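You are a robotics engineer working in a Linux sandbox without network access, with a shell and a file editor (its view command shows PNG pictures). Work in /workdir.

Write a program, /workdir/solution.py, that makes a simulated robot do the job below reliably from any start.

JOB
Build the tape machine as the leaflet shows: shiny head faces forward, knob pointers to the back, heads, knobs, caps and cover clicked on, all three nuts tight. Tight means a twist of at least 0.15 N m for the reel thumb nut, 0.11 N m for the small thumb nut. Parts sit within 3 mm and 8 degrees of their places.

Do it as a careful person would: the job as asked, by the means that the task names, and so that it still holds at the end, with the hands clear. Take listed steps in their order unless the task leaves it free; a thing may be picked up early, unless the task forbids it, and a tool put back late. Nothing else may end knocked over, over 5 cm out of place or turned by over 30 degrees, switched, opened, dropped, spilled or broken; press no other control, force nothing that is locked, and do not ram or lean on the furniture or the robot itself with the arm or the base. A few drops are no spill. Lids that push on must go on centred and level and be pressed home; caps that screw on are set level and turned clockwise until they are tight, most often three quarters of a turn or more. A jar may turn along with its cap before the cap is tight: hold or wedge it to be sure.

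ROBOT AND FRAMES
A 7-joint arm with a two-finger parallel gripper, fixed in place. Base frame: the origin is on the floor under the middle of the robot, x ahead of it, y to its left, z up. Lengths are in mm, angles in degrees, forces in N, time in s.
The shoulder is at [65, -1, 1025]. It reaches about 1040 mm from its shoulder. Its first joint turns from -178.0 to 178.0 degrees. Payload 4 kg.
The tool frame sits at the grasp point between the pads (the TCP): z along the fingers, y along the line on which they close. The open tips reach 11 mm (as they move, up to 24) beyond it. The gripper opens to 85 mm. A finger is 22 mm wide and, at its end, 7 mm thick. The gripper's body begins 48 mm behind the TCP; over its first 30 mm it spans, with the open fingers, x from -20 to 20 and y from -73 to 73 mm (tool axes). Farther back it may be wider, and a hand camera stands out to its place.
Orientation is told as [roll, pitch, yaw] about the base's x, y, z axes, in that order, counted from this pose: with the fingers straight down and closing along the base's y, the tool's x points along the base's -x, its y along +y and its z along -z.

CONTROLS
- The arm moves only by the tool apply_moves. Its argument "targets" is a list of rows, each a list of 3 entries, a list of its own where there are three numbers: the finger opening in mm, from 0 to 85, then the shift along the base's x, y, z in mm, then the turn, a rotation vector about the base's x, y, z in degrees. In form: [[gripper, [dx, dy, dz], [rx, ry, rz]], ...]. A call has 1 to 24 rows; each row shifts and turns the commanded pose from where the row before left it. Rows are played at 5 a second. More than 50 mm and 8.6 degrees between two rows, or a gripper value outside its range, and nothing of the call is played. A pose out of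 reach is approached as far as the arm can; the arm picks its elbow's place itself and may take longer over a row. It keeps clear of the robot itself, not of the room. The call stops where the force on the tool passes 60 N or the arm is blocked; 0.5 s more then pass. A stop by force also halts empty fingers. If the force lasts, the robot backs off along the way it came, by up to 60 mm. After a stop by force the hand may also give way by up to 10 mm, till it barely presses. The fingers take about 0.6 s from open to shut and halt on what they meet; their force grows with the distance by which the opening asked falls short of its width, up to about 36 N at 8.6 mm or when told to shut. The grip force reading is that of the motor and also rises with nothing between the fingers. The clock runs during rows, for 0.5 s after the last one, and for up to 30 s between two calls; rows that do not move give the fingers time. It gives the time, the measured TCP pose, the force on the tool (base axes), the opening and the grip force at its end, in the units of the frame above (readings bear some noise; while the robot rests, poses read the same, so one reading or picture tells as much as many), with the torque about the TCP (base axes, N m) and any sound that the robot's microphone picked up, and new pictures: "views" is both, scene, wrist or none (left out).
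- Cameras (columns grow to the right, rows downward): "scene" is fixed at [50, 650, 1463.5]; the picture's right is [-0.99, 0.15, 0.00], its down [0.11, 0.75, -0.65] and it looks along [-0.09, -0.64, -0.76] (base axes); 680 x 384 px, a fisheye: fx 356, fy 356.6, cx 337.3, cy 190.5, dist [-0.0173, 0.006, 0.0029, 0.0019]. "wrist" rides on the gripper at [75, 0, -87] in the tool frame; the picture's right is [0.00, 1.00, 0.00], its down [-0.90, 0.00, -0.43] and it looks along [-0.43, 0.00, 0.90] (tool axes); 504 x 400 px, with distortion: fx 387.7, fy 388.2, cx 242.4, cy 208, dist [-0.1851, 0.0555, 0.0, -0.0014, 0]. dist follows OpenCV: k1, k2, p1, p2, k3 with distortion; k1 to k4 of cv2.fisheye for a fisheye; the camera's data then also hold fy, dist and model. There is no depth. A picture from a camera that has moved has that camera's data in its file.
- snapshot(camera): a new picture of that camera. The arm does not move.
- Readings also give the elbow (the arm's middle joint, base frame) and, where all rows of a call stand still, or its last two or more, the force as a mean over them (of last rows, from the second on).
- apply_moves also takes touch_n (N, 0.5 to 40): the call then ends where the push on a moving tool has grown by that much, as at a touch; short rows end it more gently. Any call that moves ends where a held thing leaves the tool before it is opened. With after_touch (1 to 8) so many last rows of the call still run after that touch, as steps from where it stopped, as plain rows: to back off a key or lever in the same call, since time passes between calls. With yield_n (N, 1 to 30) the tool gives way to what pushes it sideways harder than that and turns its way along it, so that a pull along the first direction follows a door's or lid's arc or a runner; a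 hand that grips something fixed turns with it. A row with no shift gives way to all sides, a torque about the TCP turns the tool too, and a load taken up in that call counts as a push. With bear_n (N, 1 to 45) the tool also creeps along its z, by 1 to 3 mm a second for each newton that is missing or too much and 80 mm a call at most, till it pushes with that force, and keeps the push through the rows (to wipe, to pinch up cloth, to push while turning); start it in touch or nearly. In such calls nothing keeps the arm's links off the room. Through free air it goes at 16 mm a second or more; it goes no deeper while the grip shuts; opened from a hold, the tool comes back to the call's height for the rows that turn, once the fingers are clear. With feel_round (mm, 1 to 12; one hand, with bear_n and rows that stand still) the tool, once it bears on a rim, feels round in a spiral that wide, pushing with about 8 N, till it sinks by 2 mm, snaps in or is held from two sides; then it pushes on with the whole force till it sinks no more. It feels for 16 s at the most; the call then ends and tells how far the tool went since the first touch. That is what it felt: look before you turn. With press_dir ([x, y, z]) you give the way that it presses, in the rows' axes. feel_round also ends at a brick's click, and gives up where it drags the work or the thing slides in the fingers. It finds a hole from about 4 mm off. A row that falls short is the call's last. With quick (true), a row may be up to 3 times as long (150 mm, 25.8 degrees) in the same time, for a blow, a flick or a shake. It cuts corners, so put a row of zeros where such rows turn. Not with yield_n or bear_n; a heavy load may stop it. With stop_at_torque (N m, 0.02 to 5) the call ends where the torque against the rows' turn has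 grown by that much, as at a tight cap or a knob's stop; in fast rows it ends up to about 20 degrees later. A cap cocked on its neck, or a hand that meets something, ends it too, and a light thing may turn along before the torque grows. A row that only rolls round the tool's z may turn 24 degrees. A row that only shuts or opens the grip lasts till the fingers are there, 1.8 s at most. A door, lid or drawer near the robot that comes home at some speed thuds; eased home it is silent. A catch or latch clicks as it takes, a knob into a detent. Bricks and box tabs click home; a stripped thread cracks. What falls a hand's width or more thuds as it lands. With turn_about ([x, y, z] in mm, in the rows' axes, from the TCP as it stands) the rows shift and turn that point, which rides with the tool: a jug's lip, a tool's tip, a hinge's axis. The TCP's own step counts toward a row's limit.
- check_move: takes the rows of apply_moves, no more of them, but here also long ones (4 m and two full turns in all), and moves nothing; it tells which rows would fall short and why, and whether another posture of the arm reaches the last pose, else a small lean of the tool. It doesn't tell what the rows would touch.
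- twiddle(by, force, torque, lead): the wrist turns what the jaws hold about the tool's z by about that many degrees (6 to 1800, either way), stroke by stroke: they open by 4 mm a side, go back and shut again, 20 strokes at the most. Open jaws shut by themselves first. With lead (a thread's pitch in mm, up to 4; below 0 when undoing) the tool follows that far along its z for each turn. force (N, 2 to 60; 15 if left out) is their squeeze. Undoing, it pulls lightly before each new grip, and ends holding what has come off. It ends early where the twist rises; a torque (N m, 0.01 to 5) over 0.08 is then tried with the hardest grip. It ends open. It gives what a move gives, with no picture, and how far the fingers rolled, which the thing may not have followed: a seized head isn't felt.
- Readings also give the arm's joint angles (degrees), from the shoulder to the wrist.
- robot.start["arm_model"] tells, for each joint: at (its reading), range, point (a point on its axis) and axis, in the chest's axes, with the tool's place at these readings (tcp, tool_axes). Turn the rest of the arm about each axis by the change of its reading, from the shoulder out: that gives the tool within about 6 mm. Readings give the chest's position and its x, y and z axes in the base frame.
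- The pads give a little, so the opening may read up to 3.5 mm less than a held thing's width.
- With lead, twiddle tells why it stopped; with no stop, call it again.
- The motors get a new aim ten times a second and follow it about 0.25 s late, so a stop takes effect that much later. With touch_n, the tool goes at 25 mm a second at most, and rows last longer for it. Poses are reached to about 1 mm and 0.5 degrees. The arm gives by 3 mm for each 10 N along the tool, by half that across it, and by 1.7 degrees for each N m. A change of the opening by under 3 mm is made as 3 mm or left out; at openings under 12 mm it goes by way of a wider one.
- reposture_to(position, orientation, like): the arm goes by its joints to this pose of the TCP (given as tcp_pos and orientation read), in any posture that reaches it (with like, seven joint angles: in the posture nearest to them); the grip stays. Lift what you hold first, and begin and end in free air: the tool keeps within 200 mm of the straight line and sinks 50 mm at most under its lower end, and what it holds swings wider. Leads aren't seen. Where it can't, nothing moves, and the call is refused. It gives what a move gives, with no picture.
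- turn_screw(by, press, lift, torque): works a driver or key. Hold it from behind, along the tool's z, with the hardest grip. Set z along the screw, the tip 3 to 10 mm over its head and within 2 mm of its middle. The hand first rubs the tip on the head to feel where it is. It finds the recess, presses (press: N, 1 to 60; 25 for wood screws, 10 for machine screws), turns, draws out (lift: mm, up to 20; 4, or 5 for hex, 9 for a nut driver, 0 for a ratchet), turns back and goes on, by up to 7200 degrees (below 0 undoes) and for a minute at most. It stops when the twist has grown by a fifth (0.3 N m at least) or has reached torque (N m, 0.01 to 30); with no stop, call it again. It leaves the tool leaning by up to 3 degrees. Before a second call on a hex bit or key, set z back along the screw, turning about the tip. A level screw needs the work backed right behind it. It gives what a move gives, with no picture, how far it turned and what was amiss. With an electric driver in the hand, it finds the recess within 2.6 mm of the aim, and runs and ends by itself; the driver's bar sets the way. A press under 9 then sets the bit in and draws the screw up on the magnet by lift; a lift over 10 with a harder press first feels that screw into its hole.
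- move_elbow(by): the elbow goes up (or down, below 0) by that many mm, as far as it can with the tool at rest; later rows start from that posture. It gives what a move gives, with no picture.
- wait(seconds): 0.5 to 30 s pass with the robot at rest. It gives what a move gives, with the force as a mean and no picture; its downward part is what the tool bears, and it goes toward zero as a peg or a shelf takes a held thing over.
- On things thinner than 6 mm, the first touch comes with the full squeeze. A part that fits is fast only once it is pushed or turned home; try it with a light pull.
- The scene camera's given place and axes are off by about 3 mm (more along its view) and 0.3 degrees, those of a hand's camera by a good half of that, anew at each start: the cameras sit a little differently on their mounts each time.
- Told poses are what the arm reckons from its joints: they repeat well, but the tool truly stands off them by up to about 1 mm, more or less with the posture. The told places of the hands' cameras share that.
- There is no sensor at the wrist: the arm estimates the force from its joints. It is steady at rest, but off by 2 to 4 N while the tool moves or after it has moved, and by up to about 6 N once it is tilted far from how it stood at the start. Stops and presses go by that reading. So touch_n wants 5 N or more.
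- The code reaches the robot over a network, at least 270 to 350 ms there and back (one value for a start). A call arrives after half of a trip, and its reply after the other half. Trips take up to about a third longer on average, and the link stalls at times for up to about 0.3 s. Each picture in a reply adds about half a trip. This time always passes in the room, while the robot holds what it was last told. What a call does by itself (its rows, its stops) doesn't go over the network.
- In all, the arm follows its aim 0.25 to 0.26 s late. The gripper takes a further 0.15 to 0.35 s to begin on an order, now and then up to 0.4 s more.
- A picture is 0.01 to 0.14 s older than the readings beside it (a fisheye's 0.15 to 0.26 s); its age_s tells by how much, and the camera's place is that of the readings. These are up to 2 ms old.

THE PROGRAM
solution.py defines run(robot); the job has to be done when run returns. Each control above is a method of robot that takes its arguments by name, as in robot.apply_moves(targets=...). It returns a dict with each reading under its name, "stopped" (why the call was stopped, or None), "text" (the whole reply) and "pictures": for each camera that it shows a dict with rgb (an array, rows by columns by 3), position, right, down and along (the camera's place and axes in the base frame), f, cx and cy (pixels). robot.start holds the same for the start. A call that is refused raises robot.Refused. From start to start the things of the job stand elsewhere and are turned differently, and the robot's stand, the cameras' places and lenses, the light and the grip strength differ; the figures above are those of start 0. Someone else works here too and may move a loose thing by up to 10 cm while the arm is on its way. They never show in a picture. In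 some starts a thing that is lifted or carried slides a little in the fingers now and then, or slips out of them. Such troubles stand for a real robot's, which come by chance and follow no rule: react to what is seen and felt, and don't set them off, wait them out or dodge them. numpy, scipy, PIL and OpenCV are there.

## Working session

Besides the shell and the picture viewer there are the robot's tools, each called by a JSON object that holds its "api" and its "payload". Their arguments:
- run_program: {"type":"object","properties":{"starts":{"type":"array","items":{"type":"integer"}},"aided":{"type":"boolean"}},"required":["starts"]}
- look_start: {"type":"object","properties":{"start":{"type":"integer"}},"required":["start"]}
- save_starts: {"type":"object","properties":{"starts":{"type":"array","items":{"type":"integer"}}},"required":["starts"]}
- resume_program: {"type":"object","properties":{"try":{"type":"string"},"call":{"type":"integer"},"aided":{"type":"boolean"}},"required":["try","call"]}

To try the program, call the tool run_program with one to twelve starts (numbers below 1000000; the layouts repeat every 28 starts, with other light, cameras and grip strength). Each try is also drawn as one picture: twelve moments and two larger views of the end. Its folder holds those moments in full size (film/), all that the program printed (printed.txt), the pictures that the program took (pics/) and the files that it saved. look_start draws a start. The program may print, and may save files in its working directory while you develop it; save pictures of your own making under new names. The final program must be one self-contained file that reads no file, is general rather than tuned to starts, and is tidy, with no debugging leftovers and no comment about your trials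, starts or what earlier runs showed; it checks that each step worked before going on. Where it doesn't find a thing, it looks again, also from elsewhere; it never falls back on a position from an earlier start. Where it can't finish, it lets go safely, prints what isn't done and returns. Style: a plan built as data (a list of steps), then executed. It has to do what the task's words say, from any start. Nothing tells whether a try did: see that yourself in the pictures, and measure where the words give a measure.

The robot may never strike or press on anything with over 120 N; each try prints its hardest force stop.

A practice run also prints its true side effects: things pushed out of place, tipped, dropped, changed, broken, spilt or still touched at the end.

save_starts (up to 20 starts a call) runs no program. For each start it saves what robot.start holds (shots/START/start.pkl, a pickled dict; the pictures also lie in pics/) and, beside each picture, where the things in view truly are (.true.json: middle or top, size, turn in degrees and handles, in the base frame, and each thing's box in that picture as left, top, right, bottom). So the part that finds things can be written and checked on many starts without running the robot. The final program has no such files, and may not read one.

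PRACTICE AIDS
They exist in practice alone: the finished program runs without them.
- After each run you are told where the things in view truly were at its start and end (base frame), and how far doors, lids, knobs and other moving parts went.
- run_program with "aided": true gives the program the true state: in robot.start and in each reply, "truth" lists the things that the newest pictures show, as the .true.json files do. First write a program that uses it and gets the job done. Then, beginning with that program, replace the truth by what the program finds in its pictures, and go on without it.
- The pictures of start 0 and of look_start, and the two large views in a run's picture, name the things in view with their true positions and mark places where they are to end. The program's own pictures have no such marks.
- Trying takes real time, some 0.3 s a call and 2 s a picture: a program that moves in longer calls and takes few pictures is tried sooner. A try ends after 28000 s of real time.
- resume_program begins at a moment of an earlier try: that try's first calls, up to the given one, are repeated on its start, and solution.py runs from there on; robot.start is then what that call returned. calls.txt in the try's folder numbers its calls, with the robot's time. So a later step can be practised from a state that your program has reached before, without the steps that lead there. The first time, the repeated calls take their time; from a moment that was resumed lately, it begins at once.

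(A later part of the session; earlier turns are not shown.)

```bash
cd /workdir; cat src/50_arm.py src/60_bench.py
```

```text
# ---------------------------------------------------------------- the arm

SHOULDER = np.array([60.0, 0.0, 1025.0])
UPPER_ARM, FOREARM = 420.0, 314.0
PLAY = 8.0                            # how much wider than a part the fingers open
NEAREST, FARTHEST = 262.0, 716.0      # how far the wrist may be from the shoulder
WRIST, CAMERA = (0.0, 0.0, 309.5), (-75.0, 0.0, 87.0)          # in the hand's frame, like these boxes:
BODY_BOXES = np.array([[(-38, -66, 62), (38, 66, 145)],        # gripper
                       [(-102, -26, 74), (-20, 26, 125)],      # hand camera
                       [(-85, -48, 135), (47, 48, 200)],       # flange
                       [(-47, -47, 200), (47, 47, 350)]], float)


class Trouble(Exception):
    """Something did not go as it should."""
    weight = 1     # how much patience it uses up


class DeadEnd(Trouble):
    """A whole search has turned up nothing."""
    weight = 3


def bearing(point):
    return np.degrees(np.arctan2(point[1] - SHOULDER[1], point[0] - SHOULDER[0]))


def distance_out(point):
    return length(point[:2] - SHOULDER[:2])


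def around(radius, angle, z):
    return np.array([*(SHOULDER[:2] + radius * np.array([np.cos(np.radians(angle)), np.sin(np.radians(angle))])), z])


def stretch(hand):
    return length(carry(hand, WRIST) - SHOULDER)


def reachable(hand):
    return NEAREST <= stretch(hand) <= FARTHEST


def twist_of(hand):
    """The hand's turn against the arm; the last joint has its stops at 0 and 360."""
    return (yaw_of(hand) - bearing(place_of(hand))) % 360


def wrist_allows(hand):
    """Whether the last three joints keep well within their ranges at a pose in reach, with the elbow up."""
    wrist, distance = carry(hand, WRIST), stretch(hand)
    slope = (np.arccos((wrist[2] - SHOULDER[2]) / distance)
             + np.arccos((FOREARM ** 2 + distance ** 2 - UPPER_ARM ** 2) / (2 * FOREARM * distance)))
    joints = inverse(pose(yaw=bearing(wrist), pitch=np.degrees(slope))) @ hand @ pose(roll=180)
    roll, turn = np.degrees(np.arctan2([joints[1, 2], joints[2, 1]], [joints[0, 2], -joints[2, 0]]))
    return abs(roll) < 100 and 8 < tilt_of(joints) < 113 and abs(turn) < 160


def eased(hand):
    """A pose in free air, leaned outward or inward as far as the arm needs to reach it."""
    outward = pose(*place_of(hand), bearing(place_of(hand)))
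    way = -1 if stretch(hand) > FARTHEST else 1
    for lean in np.arange(0, 50, 0.5):
        leaned = outward @ pose(pitch=way * lean) @ inverse(outward) @ hand
        if reachable(leaned):
            break
    return leaned


def aimed(target, distance, twist, pitch):
    """The hand's pose, twisted and pitched so, from which its camera has a point in the middle of its picture."""
    yaw = bearing(target) + twist
    sight = carry(pose(yaw=yaw, pitch=pitch), CAMERA + distance * np.array([0.43, 0, -0.903]))
    return eased(pose(*(target - sight), yaw, pitch))


def upright(frame):
    return pose(*place_of(frame), yaw_of(frame))


def backed(hand, distance):
    """A pose drawn back as nearly upward as it can be with the pads sliding along what lies between them."""
    way = (0, 0, 1) - hand[2, 1] * hand[:3, 1]
    return pose(*distance * way / length(way)) @ hand


class Arm:
    def __init__(self, robot):
        self.robot = robot
        self.reply = robot.start
        self.opening = min(85.0, self.width)
        self.lens = np.zeros(10)
        self.offsets = []        # how far the hand stood off its told place in each picture, going by the camera's
        self.clicked = False     # whether a catch has been heard to take since the last part was lifted
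        self.load = None         # the part in the fingers, with its pose in the hand's frame
        self.left_at = None      # where a part left the fingers, till it has been seen again

    @property
    def told(self):
        return pose(*self.reply["tcp_pos"], *self.reply["orientation"][::-1])

    @property
    def hand(self):
        return pose(*np.mean(self.offsets or [(0, 0)], 0)) @ self.told

    @property
    def width(self):
        return self.reply["gripper_width"]

    @property
    def carried(self):
        return self.hand @ self.load.frame

    def miss(self, part):
        """Has a part traced again, from where it was last known to be."""
        if self.left_at is None:
            self.left_at = part.centre

    def unload(self):
        self.left_at, self.load = place_of(self.carried), None

    def call(self, control, **arguments):
        before = self.width
        try:
            self.reply = getattr(self.robot, control)(**arguments)
        except self.robot.Refused as refusal:
            raise Trouble(f"the robot refused to move: {refusal}") from refusal
        heard = str(self.reply.get("heard"))
        if "snap" in heard or "pop" in heard:
            self.clicked = heard.rfind("snap") > heard.rfind("pop")
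        if self.load and (self.width < before - 4 or "left the tool" in str(self.reply["stopped"])):
            self.unload()
            self.set_fingers(before + PLAY)
            raise Trouble("the part slipped out of the fingers")

    def rows(self, poses, step):
        rows, last = [], self.hand
        for target in poses:
            shift, turn = place_of(target) - place_of(last), turn_between(last, target)
            count = int(max(length(shift) / step, length(turn) / 8.4)) + 1
            rows += [[float(self.opening), (shift / count).tolist(), (turn / count).tolist()]] * count
            last = target
        return rows

    def still(self, count):
        return [[float(self.opening), [0, 0, 0], [0, 0, 0]]] * count

    def move(self, *poses, step=48.0, rest=0, look=False, **options):
        """Goes straight through some poses; a stop ends the move."""
        rows = self.rows(poses, step) + self.still(rest + 2 * look)
        for first in range(0, len(rows), 24):
            views = "wrist" if look and first + 24 >= len(rows) else "none"
            self.call("apply_moves", targets=rows[first:first + 24], views=views, **options)
            if self.reply["stopped"]:
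                break

    def touch_down(self, goal, step=2.0):
        """Goes slowly down towards a pose till the hand or its load touches something."""
        self.move(goal, step=step, touch_n=6)

    def view(self):
        if "wrist" not in (self.reply.get("pictures") or {}):
            self.reply = {**self.reply, "pictures": self.robot.snapshot(camera="wrist")["pictures"]}
        picture = self.reply["pictures"]["wrist"]
        self.offsets.append((picture["position"] - carry(self.told, CAMERA))[:2])
        return View(picture, self.lens, self.hand, self.width)

    def set_fingers(self, opening, look=False):
        self.opening = float(np.clip(opening, 0, 85))
        self.call("apply_moves", targets=self.still(3), views="wrist" if look else "none")

    def bear(self, force, rows=4, **options):
        self.call("apply_moves", targets=self.still(rows), bear_n=force, **options)

    def push(self, force):
        """Bears straight down: the arm gives outward under a load, and a slant inward makes up for that."""
        point = place_of(self.hand)
        way = pose(yaw=bearing(point))[:3, :3] @ (-np.clip(distance_out(point) / 1500, 0.2, 0.36), 0, -1)
        self.bear(force, 6, press_dir=(way / length(way)).tolist())

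    def settle(self, target, tolerance):
        for _ in range(3):
            if length(place_of(self.hand) - place_of(target)) < tolerance:
                break
            self.move(target, rest=1)

    def contorted(self):
        return abs(wrap(self.reply["joint angles"][0] - bearing(carry(self.hand, WRIST)))) > 50

    def unfold(self, height):
        """Brings the arm into its plain posture, the elbow up, in free air."""
        x, y, z = place_of(self.hand)
        self.move(eased(pose(x, y, max(height, z), yaw_of(self.hand))))
        angle = np.clip(bearing((x, y)), -80, 80)
        self.call("reposture_to", position=around(400, angle, height).tolist(),
                  orientation=[0, 0, wrap(angle + 180)], like=[angle, 15, 0, 80, 0, 85, 0])

    def route(self, goal, height, inner=None):
        """The poses on a way to a goal: up to a height, round the arm's foot, and down."""
        def polar(hand, twist_near):
            roll, pitch, yaw = Rotation.from_matrix(hand[:3, :3]).as_euler("xyz", degrees=True)
            point = place_of(hand)
            twist = twist_near + wrap(yaw - bearing(point) - twist_near)
            return distance_out(point), bearing(point), point[2], twist, pitch, roll

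        stations = np.repeat([polar(self.hand, self.reply["joint angles"][6] + 180), polar(goal, 180)], 3, axis=0)
        stations[1:-1, 2] = np.maximum(stations[1:-1, 2], height)
        for middle in stations[2:4]:
            middle[0] = min(middle[0], inner or np.inf)
            middle[4:] *= length(middle[4:]) < 35
        poses = []
        for a, b in zip(stations, stations[1:]):
            shift = b - a
            far = length([shift[0], shift[2], np.radians(shift[1]) * max(a[0], b[0])])
            count = int(np.ceil(max(far / 46, length([shift[1] + shift[3], shift[4], shift[5]]) / 8) - 1e-3))
            for radius, angle, z, twist, pitch, roll in np.linspace(a, b, count + 1)[1:]:
                poses.append(eased(pose(*around(radius, angle, z), angle + twist, pitch, roll)))
        return poses[:-1] + [goal]


# ---------------------------------------------------------------- what stands on the bench

LEAFLET_HALF, LEAFLET_DEPTH, LEAFLET_HEIGHT = 212.0, 193.0, 266.0
LEAFLET_LEAN = 135.0     # how far its top lies behind its foot, which is its frame's x axis
LEAFLET_FACE, LEAFLET_PROP = (
    np.array([(x, foot + (LEAFLET_LEAN - foot) * share, LEAFLET_HEIGHT * share)
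              for x, share in grid(span(LEAFLET_HALF, 13.25), np.linspace(0, 1, 22))]) for foot in (0, LEAFLET_DEPTH))
LEAFLET_LOOK = Look(0, 5.0, (CREAM, patch(205, 0, 5, y=6)), patch(210, 5, 10, y=-15),
                    [(CREAM, grid([-203, -198, 198, 203], [5, 10])), (BARE, grid([-225, -220, 220, 225], [0, 10]))])

CHASSIS_TOP = np.vstack([rectangle(left, right, -half, half, 2, step=4.0)[:, :3]
                         for left, right, half in ((-162, -150, 112), (-150, 150, 110.5), (150, 162, 112))])
CHASSIS_POINTS = np.vstack(
    [CHASSIS_TOP - (0, 0, depth) for depth in (0, 17, 34, 52)]
    + [circle(radius, z, x=x, y=y, count=6)[:, :3] for x, y, radius, height in POSTS
       for z in np.arange(height, 0, -10)])
BENCH_PLACES = grid(span(800, 10), span(800, 10), [BENCH_Z]).reshape(161, 161, 3)


def is_near(view, frame):
    """Whether a view is from close enough to tell like parts apart."""
    return length(view.eye - place_of(frame)) < 330


@dataclass(eq=False)
class Part:
    kind: Kind
    frame: np.ndarray
    score: float = 1.0
    close: bool = False      # whether it has been seen from close by
    certain: bool = False    # whether it has been told from its twin

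    @property
    def centre(self):
        return carry(self.frame, self.kind.centre)

    def points(self):
        return carry(self.frame, self.kind.body)

    def covers(self, point, margin=0.0):
        local = np.abs(carry(inverse(self.frame), point)[:2])
        if self.kind.flats:
            return (local < np.array(self.kind.size[:2]) / 2 + margin).all()
        return length(local) < self.kind.radius + margin

    def contains(self, point):
        kind, (x, y, z) = self.kind, carry(inverse(self.frame), point)
        in_hub = kind.hub and np.hypot(x, y) < kind.hub[0] / 2
        return self.covers(point, 3.5) and 0 < z < (kind.height if in_hub else kind.look.height)

    def overlaps(self, other):
        return any(a.covers(place_of(b.frame), 0.3 * b.kind.size[1]) for a, b in ((self, other), (other, self)))

    def verify(self, view):
        """Whether a view from close by shows the part about where it should be; if so, its pose is put right."""
        kind = self.kind
        frame, edges = sharpen(view, kind, self.frame)
        plain = edges > 0.55 and gap(frame, self.frame) < 2      # then a sheen may hide its colour
        if not (plain or edges > 0.3 and resemblance(view, kind.look, frame, apart=False) > 0.1):
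            return False
        self.frame, self.close = frame, True
        self.score = np.sqrt(resemblance(view, kind.look, frame)) * edges ** 2
        return True


def distinct(parts):
    kept = []
    for part in sorted(parts, key=lambda each: (each.certain, each.score * (1 + each.close)), reverse=True):
        if not any(part.overlaps(other) for other in kept):
            kept.append(part)
    return kept


def find_deck(views):
    """The deck's pose if the views show it, or None."""
    for frame, _ in scan(views, DECK_LOOK, DECK_Z, (380, 0), 600, np.arange(0, 360, 4.0), least=0.12)[:1]:
        view = max(views, key=lambda each: each.shows(carry(frame, DECK_OUTLINE[:, :3])).sum())
        frame, _ = view.search(DECK_OUTLINE, frame, 12, 1.5, span(4, 0.7))
        frame = refine([view], DECK_OUTLINE, frame, (3, 3, 0, 1))
        if view.score(DECK_OUTLINE, frame) > 0.33:
            return frame
    return None


@dataclass
class Bench:
    deck: np.ndarray = None
    leaflet: np.ndarray = None
    bare: np.ndarray = None      # for each of BENCH_PLACES, whether the top was seen there
    loose: list = field(default_factory=list)
    built: list = field(default_factory=list)
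    snags: list = field(default_factory=list)    # where the fingertips were in the grips that failed in this step

    def seat(self, step):
        return self.deck @ pose(*step.seat)

    def mounted(self):
        return [Part(step.kind, self.seat(step)) for step in self.built]

    def over_deck(self, points):
        return (np.abs((points - place_of(self.deck)) @ self.deck[:3, :2]) < (162, 110.5)).all(-1)

    def floor(self, points):
        return np.where(self.over_deck(points), DECK_Z, BENCH_Z)

    def is_taken(self, point):
        """Whether a point lies in a known part or under the leaflet."""
        if self.leaflet is not None:
            x, y, _ = carry(inverse(self.leaflet), point)
            if abs(x) < LEAFLET_HALF and -4 < y < LEAFLET_DEPTH:
                return True
        return any(part.contains(point) for part in self.loose + self.mounted())

    def hides(self, point, eye):
        """Whether the chassis stands between a point and a camera."""
        share = (DECK_Z + 5 - point[2]) / (eye[2] - point[2])
        return share > 0 and self.over_deck(point + share * (eye - point))

    def top_in(self, view):
        """The view less the machine and the leaflet."""
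        bodies = [carry(self.deck, grid(span(162, 9), span(112, 8), [2]))] + [part.points() for part in self.mounted()]
        return view.without(bodies + ([] if self.leaflet is None else [carry(self.leaflet, LEAFLET_FACE)]))

    def map_out(self, views):
        """Finds the leaflet and the bare top in the views of a survey."""
        self.leaflet = None
        tops = [self.top_in(view) for view in views]
        found = scan(tops, LEAFLET_LOOK, BENCH_Z, self.deck[:2, 3], 650, np.arange(0, 360, 2.0), least=0.45)
        self.leaflet = found[0][0] if found else None
        self.bare = np.uint8(paint_maps([self.top_in(view) for view in views], [BARE], BENCH_PLACES)[0] > 0.5)

    def strike(self, part):
        self.loose = [other for other in self.loose if other is not part]

    def weed(self, view):
        """Strikes off the loose parts that a view from close by does not show in their places."""
        top = self.top_in(view)
        self.loose = [part for part in self.loose
                      if not (is_near(view, part.frame) and top.shows(part.points()).all()) or part.verify(top)]

    def observe(self, view):
        """Brings the list of loose parts up to what a view shows."""
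        self.weed(view)
        top, kinds = self.top_in(view), dict.fromkeys(step.kind for step in PLAN if step not in self.built)
        found = [Part(kind, frame, score, is_near(view, frame))
                 for kind in kinds for frame, score in spot(top, kind) if not self.over_deck(place_of(frame))]
        self.loose = distinct(self.loose + found)

    def candidates(self, kind):
        """The loose parts that may be of a kind, the likeliest first."""
        parts = [part for part in self.loose
                 if part.kind is kind or (part.kind is TWINS.get(kind) and not part.certain)]
        return sorted(parts, key=lambda part: (part.kind is kind, part.certain, part.score), reverse=True)

    def suspects(self, views, kind, last, reach):
        """Where views show a kind's colours within reach of its last place, the likeliest place first."""
        tops, lift = [self.top_in(view) for view in views], min(kind.height, kind.size[1]) / 2 + 2
        found = [(place, score) for place, score in blotches(tops, kind, BENCH_Z + lift, last, reach)
                 if not self.over_deck(place) and self.bears(place[None]) and abs(bearing(place)) < 120]
        found += [(place, score) for rise in (0, 12, 24, 36)
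                  for place, score in blotches(views, kind, DECK_Z + lift + rise, last, reach) if self.over_deck(place)]
        peaks = []
        for place, score in sorted(found, key=lambda each: -each[1]):
            if all(length(place[:2] - other[:2]) > 6 + kind.radius for other, _ in peaks):
                peaks.append((place, score))
        peaks.sort(key=lambda each: -each[1] / (120 + length(each[0] - last)) / (1 + 4 * self.is_taken(each[0])))
        return [place for place, _ in peaks]

    def surface(self, things):
        """For each of BENCH_PLACES, whether it is bare or under a thing of less than some width."""
        return cv2.morphologyEx(self.bare, cv2.MORPH_CLOSE, np.ones((things // 10, things // 10)))

    def bears(self, points, things=130):
        """Whether there is bench under all of some points."""
        return sample(self.surface(things), (points[:, 1::-1] - BENCH_PLACES[0, 0, :2]) / 10).all()

    def free_spots(self, radius):
        """Places on the bare top, within easy reach, where nothing lies within a radius."""
        cells = int(radius / 10) + 1
        reach = cv2.getStructuringElement(cv2.MORPH_ELLIPSE, (2 * cells + 1,) * 2)
        places = BENCH_PLACES[cv2.erode(self.surface(30), reach) > 0]
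        out = length(places[:, :2] - SHOULDER[:2])
        places = places[(out > 340) & (out < 660) & (places[:, 0] > SHOULDER[0]) & ~self.over_deck(places)]
        return places[KDTree(Room(self).points[:, :2]).query(places[:, :2])[0] > radius]


def corners_of(boxes):
    return np.where(grid(*[(0, 1)] * 3)[:, None], boxes[:, 1], boxes[:, 0]).reshape(-1, 3)


class Room:
    """What the hand has to keep clear of: all that stands on the bench, but for one part."""

    def __init__(self, bench, but=None):
        self.floor = bench.floor
        clouds = [part.points() for part in bench.loose + bench.mounted() if part is not but]
        if bench.leaflet is not None:
            clouds += [carry(bench.leaflet, LEAFLET_FACE), carry(bench.leaflet, LEAFLET_PROP)]
        self.points = np.vstack(clouds + bench.snags + [carry(bench.deck, CHASSIS_POINTS)])

    def headroom(self, hand, boxes):
        """How high some boxes in the hand's frame are over the bench or the deck."""
        corners = carry(hand, corners_of(boxes))
        return (corners[:, 2] - self.floor(corners)).min()

    def clearance(self, hand, opening, load=None):
        """The least distance of the hand and its load from anything; below 0 where they collide."""
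        boxes = [BODY_BOXES, finger_boxes(opening)]
        if load:
            boxes.append([(load.points().min(0), load.points().max(0))])
        boxes = np.vstack(boxes)
        headroom = min(30.0, self.headroom(hand, BODY_BOXES) - 8)
        points = carry(inverse(hand), self.points[length(self.points[:, :2] - hand[:2, 3]) < 380])
        points = points[(np.abs(points[:, :2]) < 130).all(1) & (points[:, 2] > -75)]
        if not len(points):
            return headroom
        beyond = np.maximum(boxes[:, None, 0] - points, points - boxes[:, None, 1])
        distances = length(np.maximum(beyond, 0)) + np.minimum(beyond.max(-1), 0)
        return min(headroom, (distances.min(1) - 4.0 * (np.arange(len(boxes)) < len(BODY_BOXES))).min())

    def unease(self, hand, opening, margin=1.5):
        """How ill it suits the arm to come down into a pose; infinite if it cannot with some margin all round."""
        twist, lean = abs(twist_of(hand) - 180), tilt_of(hand)
        if not (twist <= 160 and reachable(hand) and reachable(raised(hand, 60))
                and (lean < 20 or wrist_allows(hand)) and self.headroom(hand, finger_boxes(opening)) > 0.5):
            return np.inf
        room = 10.0
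        for distance, width in ((0, opening), (12, opening), (30, opening), (60, opening), (0, max(0, opening - PLAY))):
            room = min(room, self.clearance(backed(hand, distance), width))
            if room < margin:
                return np.inf
        return max(0, twist - 60) / 25 + lean / 8 - room
```

```bash
cd /workdir; cat src/70_scout.py src/75_grips.py
```

```text
# ---------------------------------------------------------------- getting about and looking

SURVEY_HEIGHT, TRAVEL_HEIGHT = 1075.0, 895.0
# The ways across the bench: their height, and how far in they swing.
WAYS = ((TRAVEL_HEIGHT, None), (TRAVEL_HEIGHT + 40, None), (TRAVEL_HEIGHT, 420.0), (SURVEY_HEIGHT + 20, None))
# A survey's stations: how far out they look, their bearing from the machine's, and the hand's twist and pitch.
SURVEY = ([(390, angle, 20, 12) for angle in (-51, -17, 17, 51)]
          + [(690, angle, 180, 33) for angle in (52, 26, 0, -26, -52)])
# The views that the camera is calibrated with: twist, pitch, distance and the point on the deck.
DECK_VIEWS = ((120, 0, 260, (-50, -30)), (50, 0, 300, (0, -20)), (90, 15, 240, (40, -40)),
              (180, -10, 280, (0, -20)), (250, 0, 200, (10, -60)), (310, 0, 300, (0, -20)))
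UPRIGHT = 7.0    # a part that seems to lean less than this is taken to stand
PLAUSIBLE, CONVINCING = 0.2, 0.5     # scores of a part that has been traced


class Scout:
    """Takes the hand about the bench and keeps track of what stands on it."""

    def __init__(self, robot):
        self.arm = Arm(robot)
        self.bench = Bench()
        self.tone = None
        self.chance = np.random.default_rng(0)    # so that no search is made twice from the same places
        self.mirages = []                         # where the fingers found nothing of what seemed to lie there

    def way_to(self, goal):
        """The clearest route to a pose, and its clearance."""
        arm = self.arm
        if arm.contorted():
            arm.unfold(SURVEY_HEIGHT + 25)
        room, ways = Room(self.bench), []
        for height, inner in WAYS:
            route = arm.route(goal, height, inner)
            ways.append((route, min(room.clearance(hand, arm.opening, arm.load) for hand in route)))
            if ways[-1][1] > 12:
                break
        route, clearance = max(ways, key=lambda way: way[1])
        return self.kept_low(route, room) if arm.load else route, clearance

    def kept_low(self, route, room):
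        """A route that rises no sooner than it has to, so that the load has not far to fall."""
        arm = self.arm

        def free(hand):
            return (reachable(hand) and self.bench.bears(carry(hand, circle(45, 0)[:, :3]), 70)
                    and room.clearance(hand, arm.opening, arm.load) > 12)

        low = list(takewhile(free, (raised(hand, min(0, arm.hand[2, 3] - hand[2, 3])) for hand in route)))
        return [hand for hand in low if not np.allclose(hand, arm.hand, atol=0.05)] + route[max(len(low) - 1, 0):]

    def go(self, goal, look=False, route=None):
        if route is None:
            route, clearance = self.way_to(goal)
            if clearance < 0:
                raise Trouble("there is no clear way")
        self.arm.move(*route, look=look)
        hand = self.arm.hand
        if self.arm.reply["stopped"] or length(place_of(hand) - place_of(goal)) > 20:
            raise Trouble("the arm did not get where it was going")

    def back_off(self):
        """Draws the hand up out of what stands round it."""
        hand = self.arm.hand
        if hand[2, 3] < TRAVEL_HEIGHT:
            self.arm.move(backed(hand, min(40, TRAVEL_HEIGHT - hand[2, 3])), step=10)
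            self.arm.move(eased(raised(self.arm.hand, max(0, TRAVEL_HEIGHT - self.arm.hand[2, 3]))))

    def view(self):
        view = self.arm.view()
        view = view.without([carry(view.hand, self.arm.load.points())] if self.arm.load else [])
        return view.balance(bench_tone([view]) if self.tone is None else self.tone)

    def look(self, goal, route=None):
        self.go(goal, True, route)
        return self.view()

    def look_from_any(self, goals):
        """A view from the first of some poses that there is a clear way to, as a list; empty if there is none."""
        for goal in filter(reachable, goals):
            route, clearance = self.way_to(goal)
            if clearance > 10:
                return [self.look(goal, route)]
        return []

    def look_down(self, radius, angle, twist, pitch):
        """A view from high above a place on the bench."""
        goal = aimed(around(radius, np.clip(angle, -95, 95), BENCH_Z), 455, twist, pitch)
        self.arm.move(*self.arm.route(goal, SURVEY_HEIGHT), look=True)
        return self.view()

    def look_over(self, point, distance):
        """Looks at a point from above, and notes the parts that show."""
        for view in self.look_from_any(aimed(point, distance, twist, 12) for twist in (180, 120, 240)):
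            self.bench.observe(view)

    def look_round(self, point, distance, pitch):
        """Views of a point from all the sides that the hand can get to."""
        twists = np.array([65, 140, 220, 295]) + self.chance.uniform(-20, 20)
        return [view for twist in (twists if twist_of(self.arm.hand) < 180 else twists[::-1])
                for view in self.look_from_any(aimed(point, distance + more, twist, pitch) for more in (0, 50, 110))]

    def survey(self, scatter=0.0):
        """Views of the whole bench."""
        further, aside = scatter * self.chance.uniform(-1, 1, 2) * (60, 13)
        middle = bearing(place_of(self.bench.deck)) + aside
        return [self.look_down(radius + further, middle + angle, *turn) for radius, angle, *turn in SURVEY]

    def find_machine(self):
        """Looks round, from the nearest side on, till the deck shows."""
        here, views = bearing(place_of(self.arm.hand)), []
        angles = sorted(span(60, 30), key=lambda angle: abs(angle - 0.7 * here))
        for radius, twist, pitch in ((470, 20, 3), (640, 180, 30)):
            for angle in angles:
                views.append(self.look_down(radius, angle, twist, pitch))
                deck = find_deck(views[-3:])
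                if deck is not None:
                    self.bench.deck = deck
                    return
        raise DeadEnd("the chassis is nowhere to be seen")

    def calibrate(self, wide_views):
        bench = self.bench
        edges = carry(bench.deck, DECK_OUTLINE[:, :3])
        views = [max(wide_views, key=lambda view: view.shows(edges).sum())]
        for twist, pitch, distance, point in DECK_VIEWS:
            views += self.look_from_any([aimed(carry(bench.deck, (*point, 0)), distance, twist, pitch)])
        bench.deck = calibrate(views, bench.deck, self.arm.lens)
        if np.median([view.score(DECK_OUTLINE, bench.deck) for view in views]) < 0.35:
            raise Trouble("the deck's edges do not fit the pictures")

    def take_stock(self):
        """Finds the machine, the leaflet and the parts, and calibrates the hand camera."""
        self.arm.opening = 85.0
        self.arm.unfold(SURVEY_HEIGHT + 25)
        self.find_machine()
        views = self.survey()
        self.tone = bench_tone(views)
        views = [view.balance(self.tone) for view in views]
        self.bench.map_out(views)
        self.calibrate(views)
        self.bench.map_out(views)
        for view in views:
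            self.bench.observe(view)

    def sight_deck(self):
        """The deck's pose as the camera has it from here, which also takes out the arm's own error."""
        view = self.view().without(part.points() for part in self.bench.mounted())
        deck = refine([view], DECK_OUTLINE, self.bench.deck, (1, 1, 0, 0.2))
        shown = DECK_OUTLINE[view.shows(carry(deck, DECK_OUTLINE[:, :3]))]
        self.note('deck', place_of(deck) - place_of(self.bench.deck), len(shown), view.score(shown, deck))
        if len(shown) > 25 and view.score(shown, deck) < 0.25:
            self.find_machine()
            raise Trouble("the chassis is not where it was")
        return deck

    def seek(self, kind, last):
        """The likeliest part of a kind, or the one at the place of the last; looks ever wider if there is none."""
        bench = self.bench

        def searches():
            yield
            self.arm.opening = 85.0
            for part in sorted(bench.loose, key=lambda part: abs(part.kind.radius - kind.radius)):
                part.certain = False
                if part in bench.loose and not part.close and abs(part.kind.radius - kind.radius) < 3:
                    yield self.look_over(place_of(part.frame), 230)
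            for _ in range(2):
                yield [bench.observe(view) for view in self.survey(1.0)]

        for _ in searches():
            parts = bench.candidates(kind)
            if parts:
                part = next((part for part in parts if last and part.overlaps(last)), parts[0])
                part.kind = kind
                return part
        self.arm.left_at = last.centre if last else place_of(bench.deck)
        raise DeadEnd(f"no {kind.name} is to be seen standing on the bench")

    def make_out(self, views, kind, place, effort):
        """A part that lies any way up near a place, as the nearest views have it; it scores 0 if none is there."""
        bench = self.bench
        views = sorted((view for view in views if view.shows(place[None])[0] and not bench.hides(place, view.eye)),
                       key=lambda view: length(view.eye - place))[:4]
        if not views:
            return Part(kind, pose(*place), 0.0)
        part = Part(kind, *lying(views, kind, place, bench.floor(place), effort))
        part.score -= 0.25 * sum(length(part.centre - mirage) < 10 for mirage in self.mirages)
        part.score *= not bench.is_taken(part.centre)
        return part

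    def trace(self, kind):
        """Finds a part that has left the fingers, however it lies: round where it was left, then ever wider."""
        arm, bench = self.arm, self.bench
        last = np.array([*arm.left_at[:2], bench.floor(arm.left_at)])
        arm.opening = 85.0

        def examined():
            for search, reach in ((lambda: self.look_round(last, 290, 5), 220),
                                  (lambda: self.look_round(place_of(bench.deck), 340, 12), 500),
                                  (lambda: self.survey(1.0), 900)):
                views = search()
                for view in views:
                    bench.weed(view)
                guesses = [self.make_out(views, kind, place, 0.4)
                           for place in bench.suspects(views, kind, last, reach)[:16]]
                guesses = [guess for guess in distinct(guesses)[:3] if guess.score > 0.15]
                self.note('guesses', [(guess.centre.round().tolist(), round(guess.score, 2)) for guess in guesses])
                for guess in guesses:
                    if guess.score > guesses[0].score - 0.4:
                        yield self.make_out(self.look_round(guess.centre, 160 + kind.radius, -8), kind, guess.centre, 2)

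        best = Part(kind, pose(), 0.0)
        for part in examined():
            self.note('examined', part.centre, tilt_of(part.frame), part.score)
            best = max(best, part, key=lambda each: each.score)
            if best.score > CONVINCING:
                arm.left_at = best.centre
                break
        if best.score < PLAUSIBLE:
            arm.left_at = None
            raise DeadEnd(f"the {kind.name} is nowhere to be seen")
        if kind.either_way and tilt_of(best.frame) > 90:
            best.frame = best.frame @ pose(z=kind.height, roll=180)
        if tilt_of(best.frame) < UPRIGHT:
            best.frame = upright(best.frame @ pose(*kind.centre)) @ pose(*-kind.centre)
        bench.observe(self.view().without([best.points()]))
        bench.loose = [part for part in bench.loose if not part.overlaps(best) or part.kind.radius > kind.radius + 8]
        return best


# ---------------------------------------------------------------- ways to hold a part

@dataclass
class Grip:
    hand: np.ndarray     # the hand's pose in the part's frame
    width: float
    skew: float = 0.0    # how far the closing fingers turn the part
    risk: float = 0.0    # how unsure a hold it gives
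    margin: float = 1.5  # how much room the hand has to have round it

    @property
    def opening(self):
        return self.width * (1 + 0.8 * abs(np.sin(np.radians(self.skew)))) + PLAY

    def on(self, part):
        return part.frame @ pose(y=part.kind.middle, yaw=self.skew) @ pose(y=-part.kind.middle) @ self.hand


@cache
def standing_grips(kind):
    """Three lists of grips on a part that stands: straight from above, leaned, and any that will do."""
    def grips(step, leans, rolls=(0,), skews=(0,), shifts=(0,)):
        return [Grip(pose(x=shift) @ kind.hold(turn, lean, roll), kind.width(turn), skew, abs(skew) / 12)
                for turn in kind.flats or range(0, 360, step)
                for lean, roll, skew, shift in grid(leans, rolls, skews, shifts)]

    leans = span(48, 6)
    odd = {"shifts": span(56, 28)} if kind.symmetry == 180 else {"skews": span(24, 12)} if kind.flats else {}
    rolls = [roll for roll in span(12, 6) if not roll or (kind.width() + 11) * abs(roll) / 57 < kind.wall - 5]
    return grips(10, [0]), grips(15, leans), grips(30, leans, rolls, **odd)


def tipped_grips(part, floor):
    """The grips on a part that has tipped: across its axis or by its ends, with the hand leaned any way."""
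    kind, up = part.kind, part.frame[2, :3]
    across = np.degrees(np.arctan2(up[1], up[0])) + np.array([0, 20, -20, 180, 200, 160])
    turns = kind.flats or (across if abs(up[2]) < 0.97 else range(0, 360, 20))
    lines = [(pose(yaw=turn)[:3, 1], kind.width(turn)) for turn in turns]
    lines += [(np.array([0, 0, way]), kind.height) for way in (-1, 1)]
    grips = []
    for line, width in lines:
        if abs(line @ up) > 0.6:
            continue
        back = up - (up @ line) * line
        back /= length(back)
        aim = np.eye(4)
        aim[:3, :3] = np.c_[np.cross(line, back), line, back]
        aim[:3, 3] = kind.centre + (0, 0, 0.22 * kind.height * (1 - abs(line[2])) * (1 if up[2] > -0.5 else -1))
        for lean in span(60, 10):
            for depth in (9, 6, 4, 2.5):
                hand = aim @ pose(pitch=lean) @ pose(-7 * np.sin(np.radians(lean)), 0, tip_depth(width) - depth)
                if carry(part.frame @ hand, corners_of(finger_boxes(width)))[:, 2].min() > floor + 1.5:
                    grips.append(Grip(hand, width))
                    break
    return grips


def rough_grips(part, heading):
    """The grips that get hold of a part anyhow, with any spot of the pads: they do to lift it out of a tight place."""
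    to_part = inverse(part.frame)
    for yaw, roll in grid(heading + np.arange(0, 360, 10), (0, -10, 10)):
        aim = pose(*part.centre, yaw, roll=roll)
        _, y, z = carry(inverse(aim), part.points()).T
        width, high = np.ptp(y), 0.6 * z.max()
        if width < 70:
            rises = (0, high) if np.ptp(y[z > high]) > width - 1.5 else (0,)
            for rise, lean, off in grid(rises, (0, -6, 6, -13, 13, -22, 22, -35, 35), span(8, 4)):
                hand = aim @ pose(z=rise, pitch=lean) @ pose(off, 0, tip_depth(width) - 2.5)
                yield Grip(to_part @ hand, width, risk=width / 2 + rise + off ** 2 / 10, margin=0.5)


def unrest(kind, tilt):
    """How ill a part ends that is let go at a tilt: below 90 it stands up, and it is better lying than upside down."""
    tipping = np.degrees(np.arctan2(kind.size[0], kind.height))
    tilt = min(tilt, 180 - tilt) if kind.either_way else tilt
    return tilt if tilt < tipping - (22 if tipping < 65 else 3) else 90 + abs(tilt - 90)


def ways_to_rest(kind, held):
    """The hand's tilts at which it may set down a part that it holds so, each with its unrest, the best first."""
    more = 20 * kind.is_long     # stood on its end, it keeps the hand well off the bench
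    tilts = [pose(pitch=lean) for lean in np.arange(-40 - more, 66 + more, 5)]
    if tilt_of(held) < 50:
        tilt = inverse(held)
        tilts.insert(0, inverse(upright(tilt)) @ tilt)
    return sorted(((unrest(kind, tilt_of(tilt @ held)), tilt) for tilt in tilts), key=lambda way: way[0])
```

```bash
cd /workdir; cat src/80_handle.py src/85_build.py
```

```text
# ---------------------------------------------------------------- taking up and setting down

class Handler(Scout):
    """Gets a part into the fingers, whatever the way it lies."""

    @property
    def grip(self):
        return Grip(inverse(self.arm.load.frame), self.arm.width)

    def seating(self, step, grip, room):
        """Of the turns in which a part fits its seat, the easiest for a grip: its unease, and that turn."""
        seat = self.bench.seat(step)
        return min((room.unease(seat @ pose(yaw=turn) @ grip.hand, grip.opening), turn)
                   for turn in range(0, 360, step.kind.symmetry or 10))

    def choose_grip(self, part, step):
        """The best grip on a part, and whether that grip will also do to mount it."""
        bench, kind, room = self.bench, part.kind, Room(self.bench, part)

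        def taking(grip):
            hand = grip.on(part)
            return (room.unease(hand, grip.opening, grip.margin) + grip.risk
                    + 4 * bench.hides(place_of(part.frame), carry(hand, CAMERA))
                    + abs(wrap(yaw_of(hand) - yaw_of(self.arm.hand))) / 300)

        def mounting(grip):
            return taking(grip) + (self.seating(step, grip, room)[0] if kind.symmetry else 0)

        def righting(grip):
            cost = taking(grip)
            return cost if cost == np.inf else cost + ways_to_rest(kind, inverse(grip.hand))[0][0] / 3

        straight, *others = standing_grips(kind)
        if tilt_of(part.frame) < UPRIGHT:
            choices = [(straight, mounting)] + [(grips, taking) for grips in (straight, *others)]
        elif kind.hub:
            choices = [(straight + others[0], righting)]
        else:
            choices = [(tipped_grips(part, bench.floor(part.centre)), righting)]
        for grips, cost in choices + [(rough_grips(part, yaw_of(bench.deck)), taking)]:
            least, grip = min(((cost(grip), grip) for grip in grips), key=lambda each: each[0], default=(np.inf, None))
            if least < np.inf:
                return grip, cost is mounting
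        bench.snags.clear()
        bench.strike(part)
        self.arm.miss(part)
        raise DeadEnd(f"there is no room to grip the {kind.name}")

    def bar(self, hand):
        """Keeps the fingers from where they would be in a grip that has failed, so that the next try differs."""
        width = self.arm.opening
        self.bench.snags.append(carry(hand, grid([0], [-width / 2 - 4, width / 2 + 4], [2 - tip_depth(width)])))

    def lower(self, hand):
        """Lowers the open fingers round a part."""
        arm = self.arm
        arm.move(backed(hand, 45))
        arm.move(backed(hand, 3), step=10, touch_n=10)
        if arm.reply["stopped"]:
            self.bar(hand)
            raise Trouble("something is in the way of the fingers")
        arm.move(hand, look=True)

    def close_on(self, part, grip):
        arm = self.arm
        arm.settle(grip.on(part), 0.8)
        arm.set_fingers(0, look=True)
        self.note('closed', arm.width, grip.width)
        self.bench.strike(part)
        if not -4 < arm.width - grip.width < 3:
            if arm.width < grip.width / 2:
                self.mirages.append(part.centre)
            arm.miss(part)
            arm.set_fingers(grip.opening)
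            raise Trouble(f"the fingers did not close on the {part.kind.name}")
        # The fingers centre the part between them and square it, if it has flats.
        held = inverse(grip.hand)
        held[[0, 2], 3] = (inverse(arm.hand) @ part.frame)[[0, 2], 3]
        arm.load, arm.left_at = replace(part, frame=held, score=0.0), None

    def lift(self):
        arm = self.arm
        arm.clicked = False
        arm.move(raised(arm.hand, 60 if self.bench.over_deck(place_of(arm.carried)) else 36), step=13)
        if arm.reply["stopped"]:
            self.let_go()
            raise Trouble("the part is stuck")

    def let_go(self):
        self.arm.unload()
        self.arm.set_fingers(self.arm.width + PLAY)

    def check_load(self, fresh=False):
        """Measures in a picture how the load sits in the fingers; unless it is fresh, it must not have shifted."""
        arm, load = self.arm, self.arm.load
        view = arm.view() if not fresh else self.bench.top_in(arm.view())
        frame, edges = gauge(view, load.kind, arm.carried)
        shift, turn = gap(frame, arm.carried), load.kind.misturn(frame, arm.carried)
        self.note('gauge', place_of(inverse(arm.hand) @ frame) - place_of(load.frame), turn, edges)
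        if edges > max(0.2, 0.5 * load.score) and shift < (3 if fresh else 1.5) and turn < (25 if fresh else 6):
            load.frame, load.score = inverse(arm.hand) @ frame, edges
        elif not fresh:
            raise Trouble(f"the {load.kind.name} has shifted in the fingers")

    def take(self, part, grip, high):
        """Grips a part that stands on the bench and was seen in a view from high over it."""
        kind = part.kind
        self.lower(grip.on(part))
        low = self.bench.top_in(self.view())
        if low.shows(part.points()).mean() > 0.4:
            if kind in TWINS and not part.certain:
                (part.kind, part.frame), part.certain = which_twin(high, low, part.frame), True
            frame, edges = refit([low], part.kind, part.frame)
            self.note('low', part.kind.name, place_of(frame) - place_of(part.frame), edges)
            if edges < 0.12:
                part.certain = False
                raise Trouble(f"the {kind.name} is no longer there")
            part.frame = frame
        if part.kind is not kind:
            raise Trouble(f"it is not the {kind.name}")
        self.close_on(part, grip)

    def resting_place(self, step):
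        """A pose of the hand that sets its load on a free spot, best so that it can go straight on to its seat."""
        bench, load, grip, room = self.bench, self.arm.load, self.grip, Room(self.bench)
        kind, here = load.kind, place_of(self.arm.carried)
        fitting = [each for each in standing_grips(kind)[0]
                   if not kind.symmetry or self.seating(step, each, room)[0] < np.inf]
        spots = [sorted(bench.free_spots(kind.radius + margin), key=lambda spot: length(spot - here))[:600:15]
                 for margin in (55, 35, 20)]
        for ill, tilt in ways_to_rest(kind, load.frame):
            # A part that stays lying is laid crosswise, so that it can be gripped from either end.
            twists = sorted(span(150, 30) + 180, key=lambda twist: abs(twist - twist_of(self.arm.hand)) / 360
                            + (ill >= 90) * abs((pose(yaw=twist) @ tilt @ load.frame)[0, 2]))
            lowest = min(carry(tilt, load.points())[:, 2].min(),
                         carry(tilt, corners_of(finger_boxes(grip.width)))[:, 2].min() - 1)
            offset = pose(*-carry(tilt, load.centre)[:2], -lowest) @ tilt
            for hand in (pose(*spot, bearing(spot) + twist) @ offset for spot in sum(spots, []) for twist in twists):
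                frame = hand @ load.frame
                handy = (room.unease(frame @ each.hand, each.opening) < 0 for each in fitting)
                if room.unease(hand, grip.opening) < tilt_of(tilt) / 20 and (tilt_of(frame) > 2 or any(handy)):
                    return hand
        raise Trouble("there is no free spot on the bench")

    def put_down(self, step, sure=True):
        """Sets the load on the bench; unless it is sure how it sits in the fingers, it has to be traced again."""
        arm, bench, load = self.arm, self.bench, self.arm.load
        hand = self.resting_place(step)
        self.note('put down', place_of(hand), twist_of(hand), tilt_of(hand), tilt_of(hand @ load.frame))
        bench.observe(self.look(raised(hand, 55)))
        if Room(bench).clearance(hand, self.grip.opening, load) < 1.5:
            raise Trouble("the spot is no longer free")
        arm.move(raised(hand, 18))
        arm.touch_down(raised(hand, -4))
        frame, early = hand @ load.frame, arm.hand[2, 3] - hand[2, 3]
        self.let_go()
        if sure and tilt_of(frame) < 2 and frame[2, 3] < BENCH_Z + 2 and early < 10:
            bench.loose.append(replace(load, frame=upright(frame), score=1.0))
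            arm.left_at = None
        topples = load.kind.is_long and tilt_of(frame) > 20     # it falls against the hand, which has to give way
        arm.move(arm.hand @ pose(z=120) if topples else raised(arm.hand, 45), step=15 if topples else 48)

    def fetch(self, step):
        """Takes up a part for a step; one that stands awkwardly is first moved to a better place."""
        bench, arm = self.bench, self.arm
        part, looks = None, 0
        for _ in range(14):
            part = self.seek(step.kind, part)
            grip, straight = self.choose_grip(part, step)
            hand, arm.opening = grip.on(part), grip.opening
            hover = raised(hand, 50 + part.kind.radius)
            if (not looks or length(place_of(hover) - place_of(arm.hand)) > 25
                    or length(turn_between(hover, arm.hand)) > 25):
                view, looks = self.look(hover), looks + 1
                there = part.verify(bench.top_in(view)) or part.close and bench.hides(place_of(part.frame), view.eye)
                self.note('hover', part.kind.name, place_of(part.frame), there, part.score, straight, tilt_of(hand))
                if not there:
                    bench.strike(part)
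                    self.bar(hand)
                    self.look_over(place_of(part.frame), 310)
                    looks = 0
                    continue
                if looks < 4:     # after that, the choice only wavers between grips that are as good as each other
                    bench.observe(view)
                    continue
            self.take(part, grip, view)
            if straight and (part.certain or part.kind not in TWINS):
                self.check_load(fresh=True)
                return self.lift()
            self.lift()
            self.put_down(step)
            if arm.left_at is not None:
                raise Trouble(f"the {step.kind.name} may not stand where it was set down")
            looks = 0
        raise DeadEnd(f"the {step.kind.name} could not be taken up")


# ---------------------------------------------------------------- building

PATIENCE = 16    # for the troubles of one step


class Builder(Handler):
    def __init__(self, robot):
        super().__init__(robot)
        self.regripped = False    # whether the part has had a second go on its post since it was brought

    def is_on_post(self, part, step):
        seat, kind = self.bench.seat(step), step.kind
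        return (tilt_of(part.frame) < UPRIGHT and gap(part.frame, seat) < 2.5
                and part.frame[2, 3] - seat[2, 3] < kind.catch and kind.misturn(part.frame, seat) < 4)

    def retrieve(self, step):
        """Gets a part that has left the fingers to stand on the bench, or grips it on its post; True for that."""
        arm, bench = self.arm, self.bench
        part = self.trace(step.kind)
        if tilt_of(part.frame) < UPRIGHT and part.frame[2, 3] < BENCH_Z + 2.5:
            bench.loose.append(Part(step.kind, raised(part.frame, BENCH_Z - part.frame[2, 3]), close=True))
            arm.left_at = None
            return False
        grip, _ = self.choose_grip(part, step)
        hand, arm.opening = grip.on(part), grip.opening
        self.note('rescue', grip.risk, twist_of(hand), tilt_of(hand), self.is_on_post(part, step))
        self.go(backed(hand, 60))
        self.lower(hand)
        self.close_on(part, grip)
        if self.is_on_post(part, step) and not self.regripped:
            self.regripped = True
            return True
        self.lift()
        self.put_down(step)
        if arm.left_at is not None:
            raise Trouble(f"the {step.kind.name} does not stand on the bench")
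        return False

    def bring(self, step):
        """Carries the load over its seat; gives the seat as it is seen from there."""
        self.regripped = False
        _, turn = self.seating(step, self.grip, Room(self.bench))
        seat = pose(*step.seat, turn)
        self.go(upright(raised(self.bench.deck @ seat @ self.grip.hand, step.rise + 40)), look=True)
        self.check_load()
        return self.sight_deck() @ seat

    def insert(self, step, seat):
        """Lowers the load on to its post, feeling for the hole where it catches."""
        arm, catch = self.arm, step.kind.catch

        def is_on(height):
            self.note('at', place_of(inverse(pose(*place_of(seat), yaw_of(arm.hand))) @ arm.carried), tilt_of(arm.hand))
            return (arm.clicked or arm.carried[2, 3] - seat[2, 3] < height) and gap(arm.carried, seat) < 4

        for again in range(2):
            hand = upright(seat @ self.grip.hand)
            hand = pose(*(place_of(seat) - place_of(hand @ arm.load.frame))) @ hand
            arm.move(raised(hand, step.rise + 15))
            arm.move(raised(hand, step.rise + 5), step=4)
            for _ in range(3):
                arm.touch_down(raised(hand, -4), step=2.5)
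                arm.bear(10)
                if is_on(catch - 1):
                    return
                arm.bear(12, feel_round=3)
                if is_on(catch):
                    return
                if gap(arm.carried, seat) > 3:
                    break
                hand = pose(*arm.hand[:2, 3], hand[2, 3], yaw_of(hand))
            arm.move(upright(raised(arm.hand, seat[2, 3] + step.rise + 20 - arm.carried[2, 3])), step=10, look=True)
            self.check_load()
        raise Trouble(f"the {step.kind.name} does not go on")

    def press(self, kind, seat, forces):
        """Presses on a part with shut fingertips, ever harder till it clicks; tells whether it then is home."""
        arm = self.arm
        hand = pose(*carry(seat, (0, 0, kind.height)), yaw_of(arm.hand)) @ pose(z=tip_depth(0))
        arm.move(pose(*arm.hand[:2, 3], hand[2, 3] + 26, yaw_of(hand)))
        arm.set_fingers(0)
        arm.move(raised(hand, 26), raised(hand, 12))
        arm.touch_down(raised(hand, -4))
        self.note('touch', arm.hand[2, 3] - hand[2, 3])
        if arm.reply["stopped"] and arm.hand[2, 3] - hand[2, 3] < kind.catch:
            for force in forces:
                if not arm.clicked:
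                    arm.push(force)
            arm.push(6)
        height = arm.hand[2, 3] - hand[2, 3]
        self.note('press', height, arm.clicked)
        arm.move(raised(arm.hand, 24))
        return abs(height) < 2.5

    def click_on(self, step, seat):
        arm, kind = self.arm, step.kind
        if kind.has_pointer and not (arm.clicked or self.regripped):
            self.check_load()
            arm.move(arm.carried @ pose(yaw=yaw_of(seat) - yaw_of(arm.carried)) @ self.grip.hand, rest=1)
        for force in (16,) if kind.has_pointer else (16, 24):    # a knob turns as the fingers slide on it
            if not arm.clicked:
                arm.push(force)
        self.note('in grip', arm.clicked, place_of(inverse(seat) @ arm.carried))
        arm.push(2)
        self.let_go()
        if not (self.press(kind, seat, (24, 34, 45)) and arm.clicked):
            raise Trouble(f"the {kind.name} does not click home")

    def screw_on(self, step, seat):
        arm, kind = self.arm, step.kind
        arm.bear(4)
        arm.unload()
        arm.opening = kind.width() + PLAY
        for _ in range(5):
            arm.call("twiddle", by=1800, lead=1.0, torque=1.4 * kind.torque, force=20)
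            if arm.reply["stopped"]:
                break
        tight = "twist" in str(arm.reply["stopped"])
        if not (self.press(kind, seat, ()) and tight):
            raise Trouble(f"the {kind.name} is not tight")

    def slide_on(self, step, seat):
        self.arm.bear(2, 6)
        self.let_go()

    def inspect(self, step, seat):
        arm, kind = self.arm, step.kind
        arm.opening = max(arm.opening, min(85.0, kind.size[1] + PLAY))
        arm.move(pose(*seat[:2, 3], seat[2, 3] + step.rise + kind.height + 50, yaw_of(arm.hand)), look=True)
        frame, edges = sharpen(self.view(), kind, seat)
        self.note('result', place_of(inverse(seat) @ frame), kind.misturn(frame, seat), edges)
        if edges < 0.3 or gap(frame, seat) > 2.5 or kind.misturn(frame, seat) > 5:
            raise Trouble(f"the {kind.name} does not sit right")

    def mount(self, step):
        """Does a step from wherever an earlier attempt at it has left off."""
        if self.arm.load:
            self.put_down(step, sure=False)
        if self.arm.left_at is not None and self.retrieve(step):
            seat = self.sight_deck() @ pose(*step.seat, yaw_of(inverse(self.bench.deck) @ self.arm.carried))
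        else:
            self.fetch(step)
            seat = self.bring(step)
            self.insert(step, seat)
        {"loose": self.slide_on, "click": self.click_on, "screw": self.screw_on}[step.kind.fit](step, seat)
        self.inspect(step, seat)
        self.arm.left_at = None
        self.bench.built.append(step)
        self.bench.snags.clear()

    def persist(self, action, *arguments):
        """Tries something till it works; when patience runs out, the last trouble is passed on."""
        spent = 0
        while True:
            try:
                if spent:
                    self.back_off()
                return action(*arguments)
            except Trouble as trouble:
                self.note('TROUBLE', trouble)
                spent += trouble.weight
                if spent >= PATIENCE:
                    raise

    def withdraw(self, step):
        """Sets down what the hand may still hold, and raises it clear of the work."""
        arm = self.arm
        self.back_off()
        if arm.load:
            with suppress(Trouble):
                self.put_down(step)
        if arm.load:
            arm.touch_down(raised(arm.hand, BENCH_Z - 5 - arm.carried[2, 3]), step=4)
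            self.let_go()
        self.back_off()
        arm.move(eased(raised(arm.hand, 60)))


def run(robot):
    builder = Builder(robot)
    step = PLAN[0]
    try:
        builder.persist(builder.take_stock)
        for step in PLAN:
            builder.note(step)
            builder.persist(builder.mount, step)
        print("The tape machine is built.")
    except Trouble as trouble:
        print(f"Stopped: {trouble}.")
        print("Not done:", "; ".join(str(each) for each in PLAN if each not in builder.bench.built))
    with suppress(Trouble):
        builder.persist(builder.withdraw, step)
```

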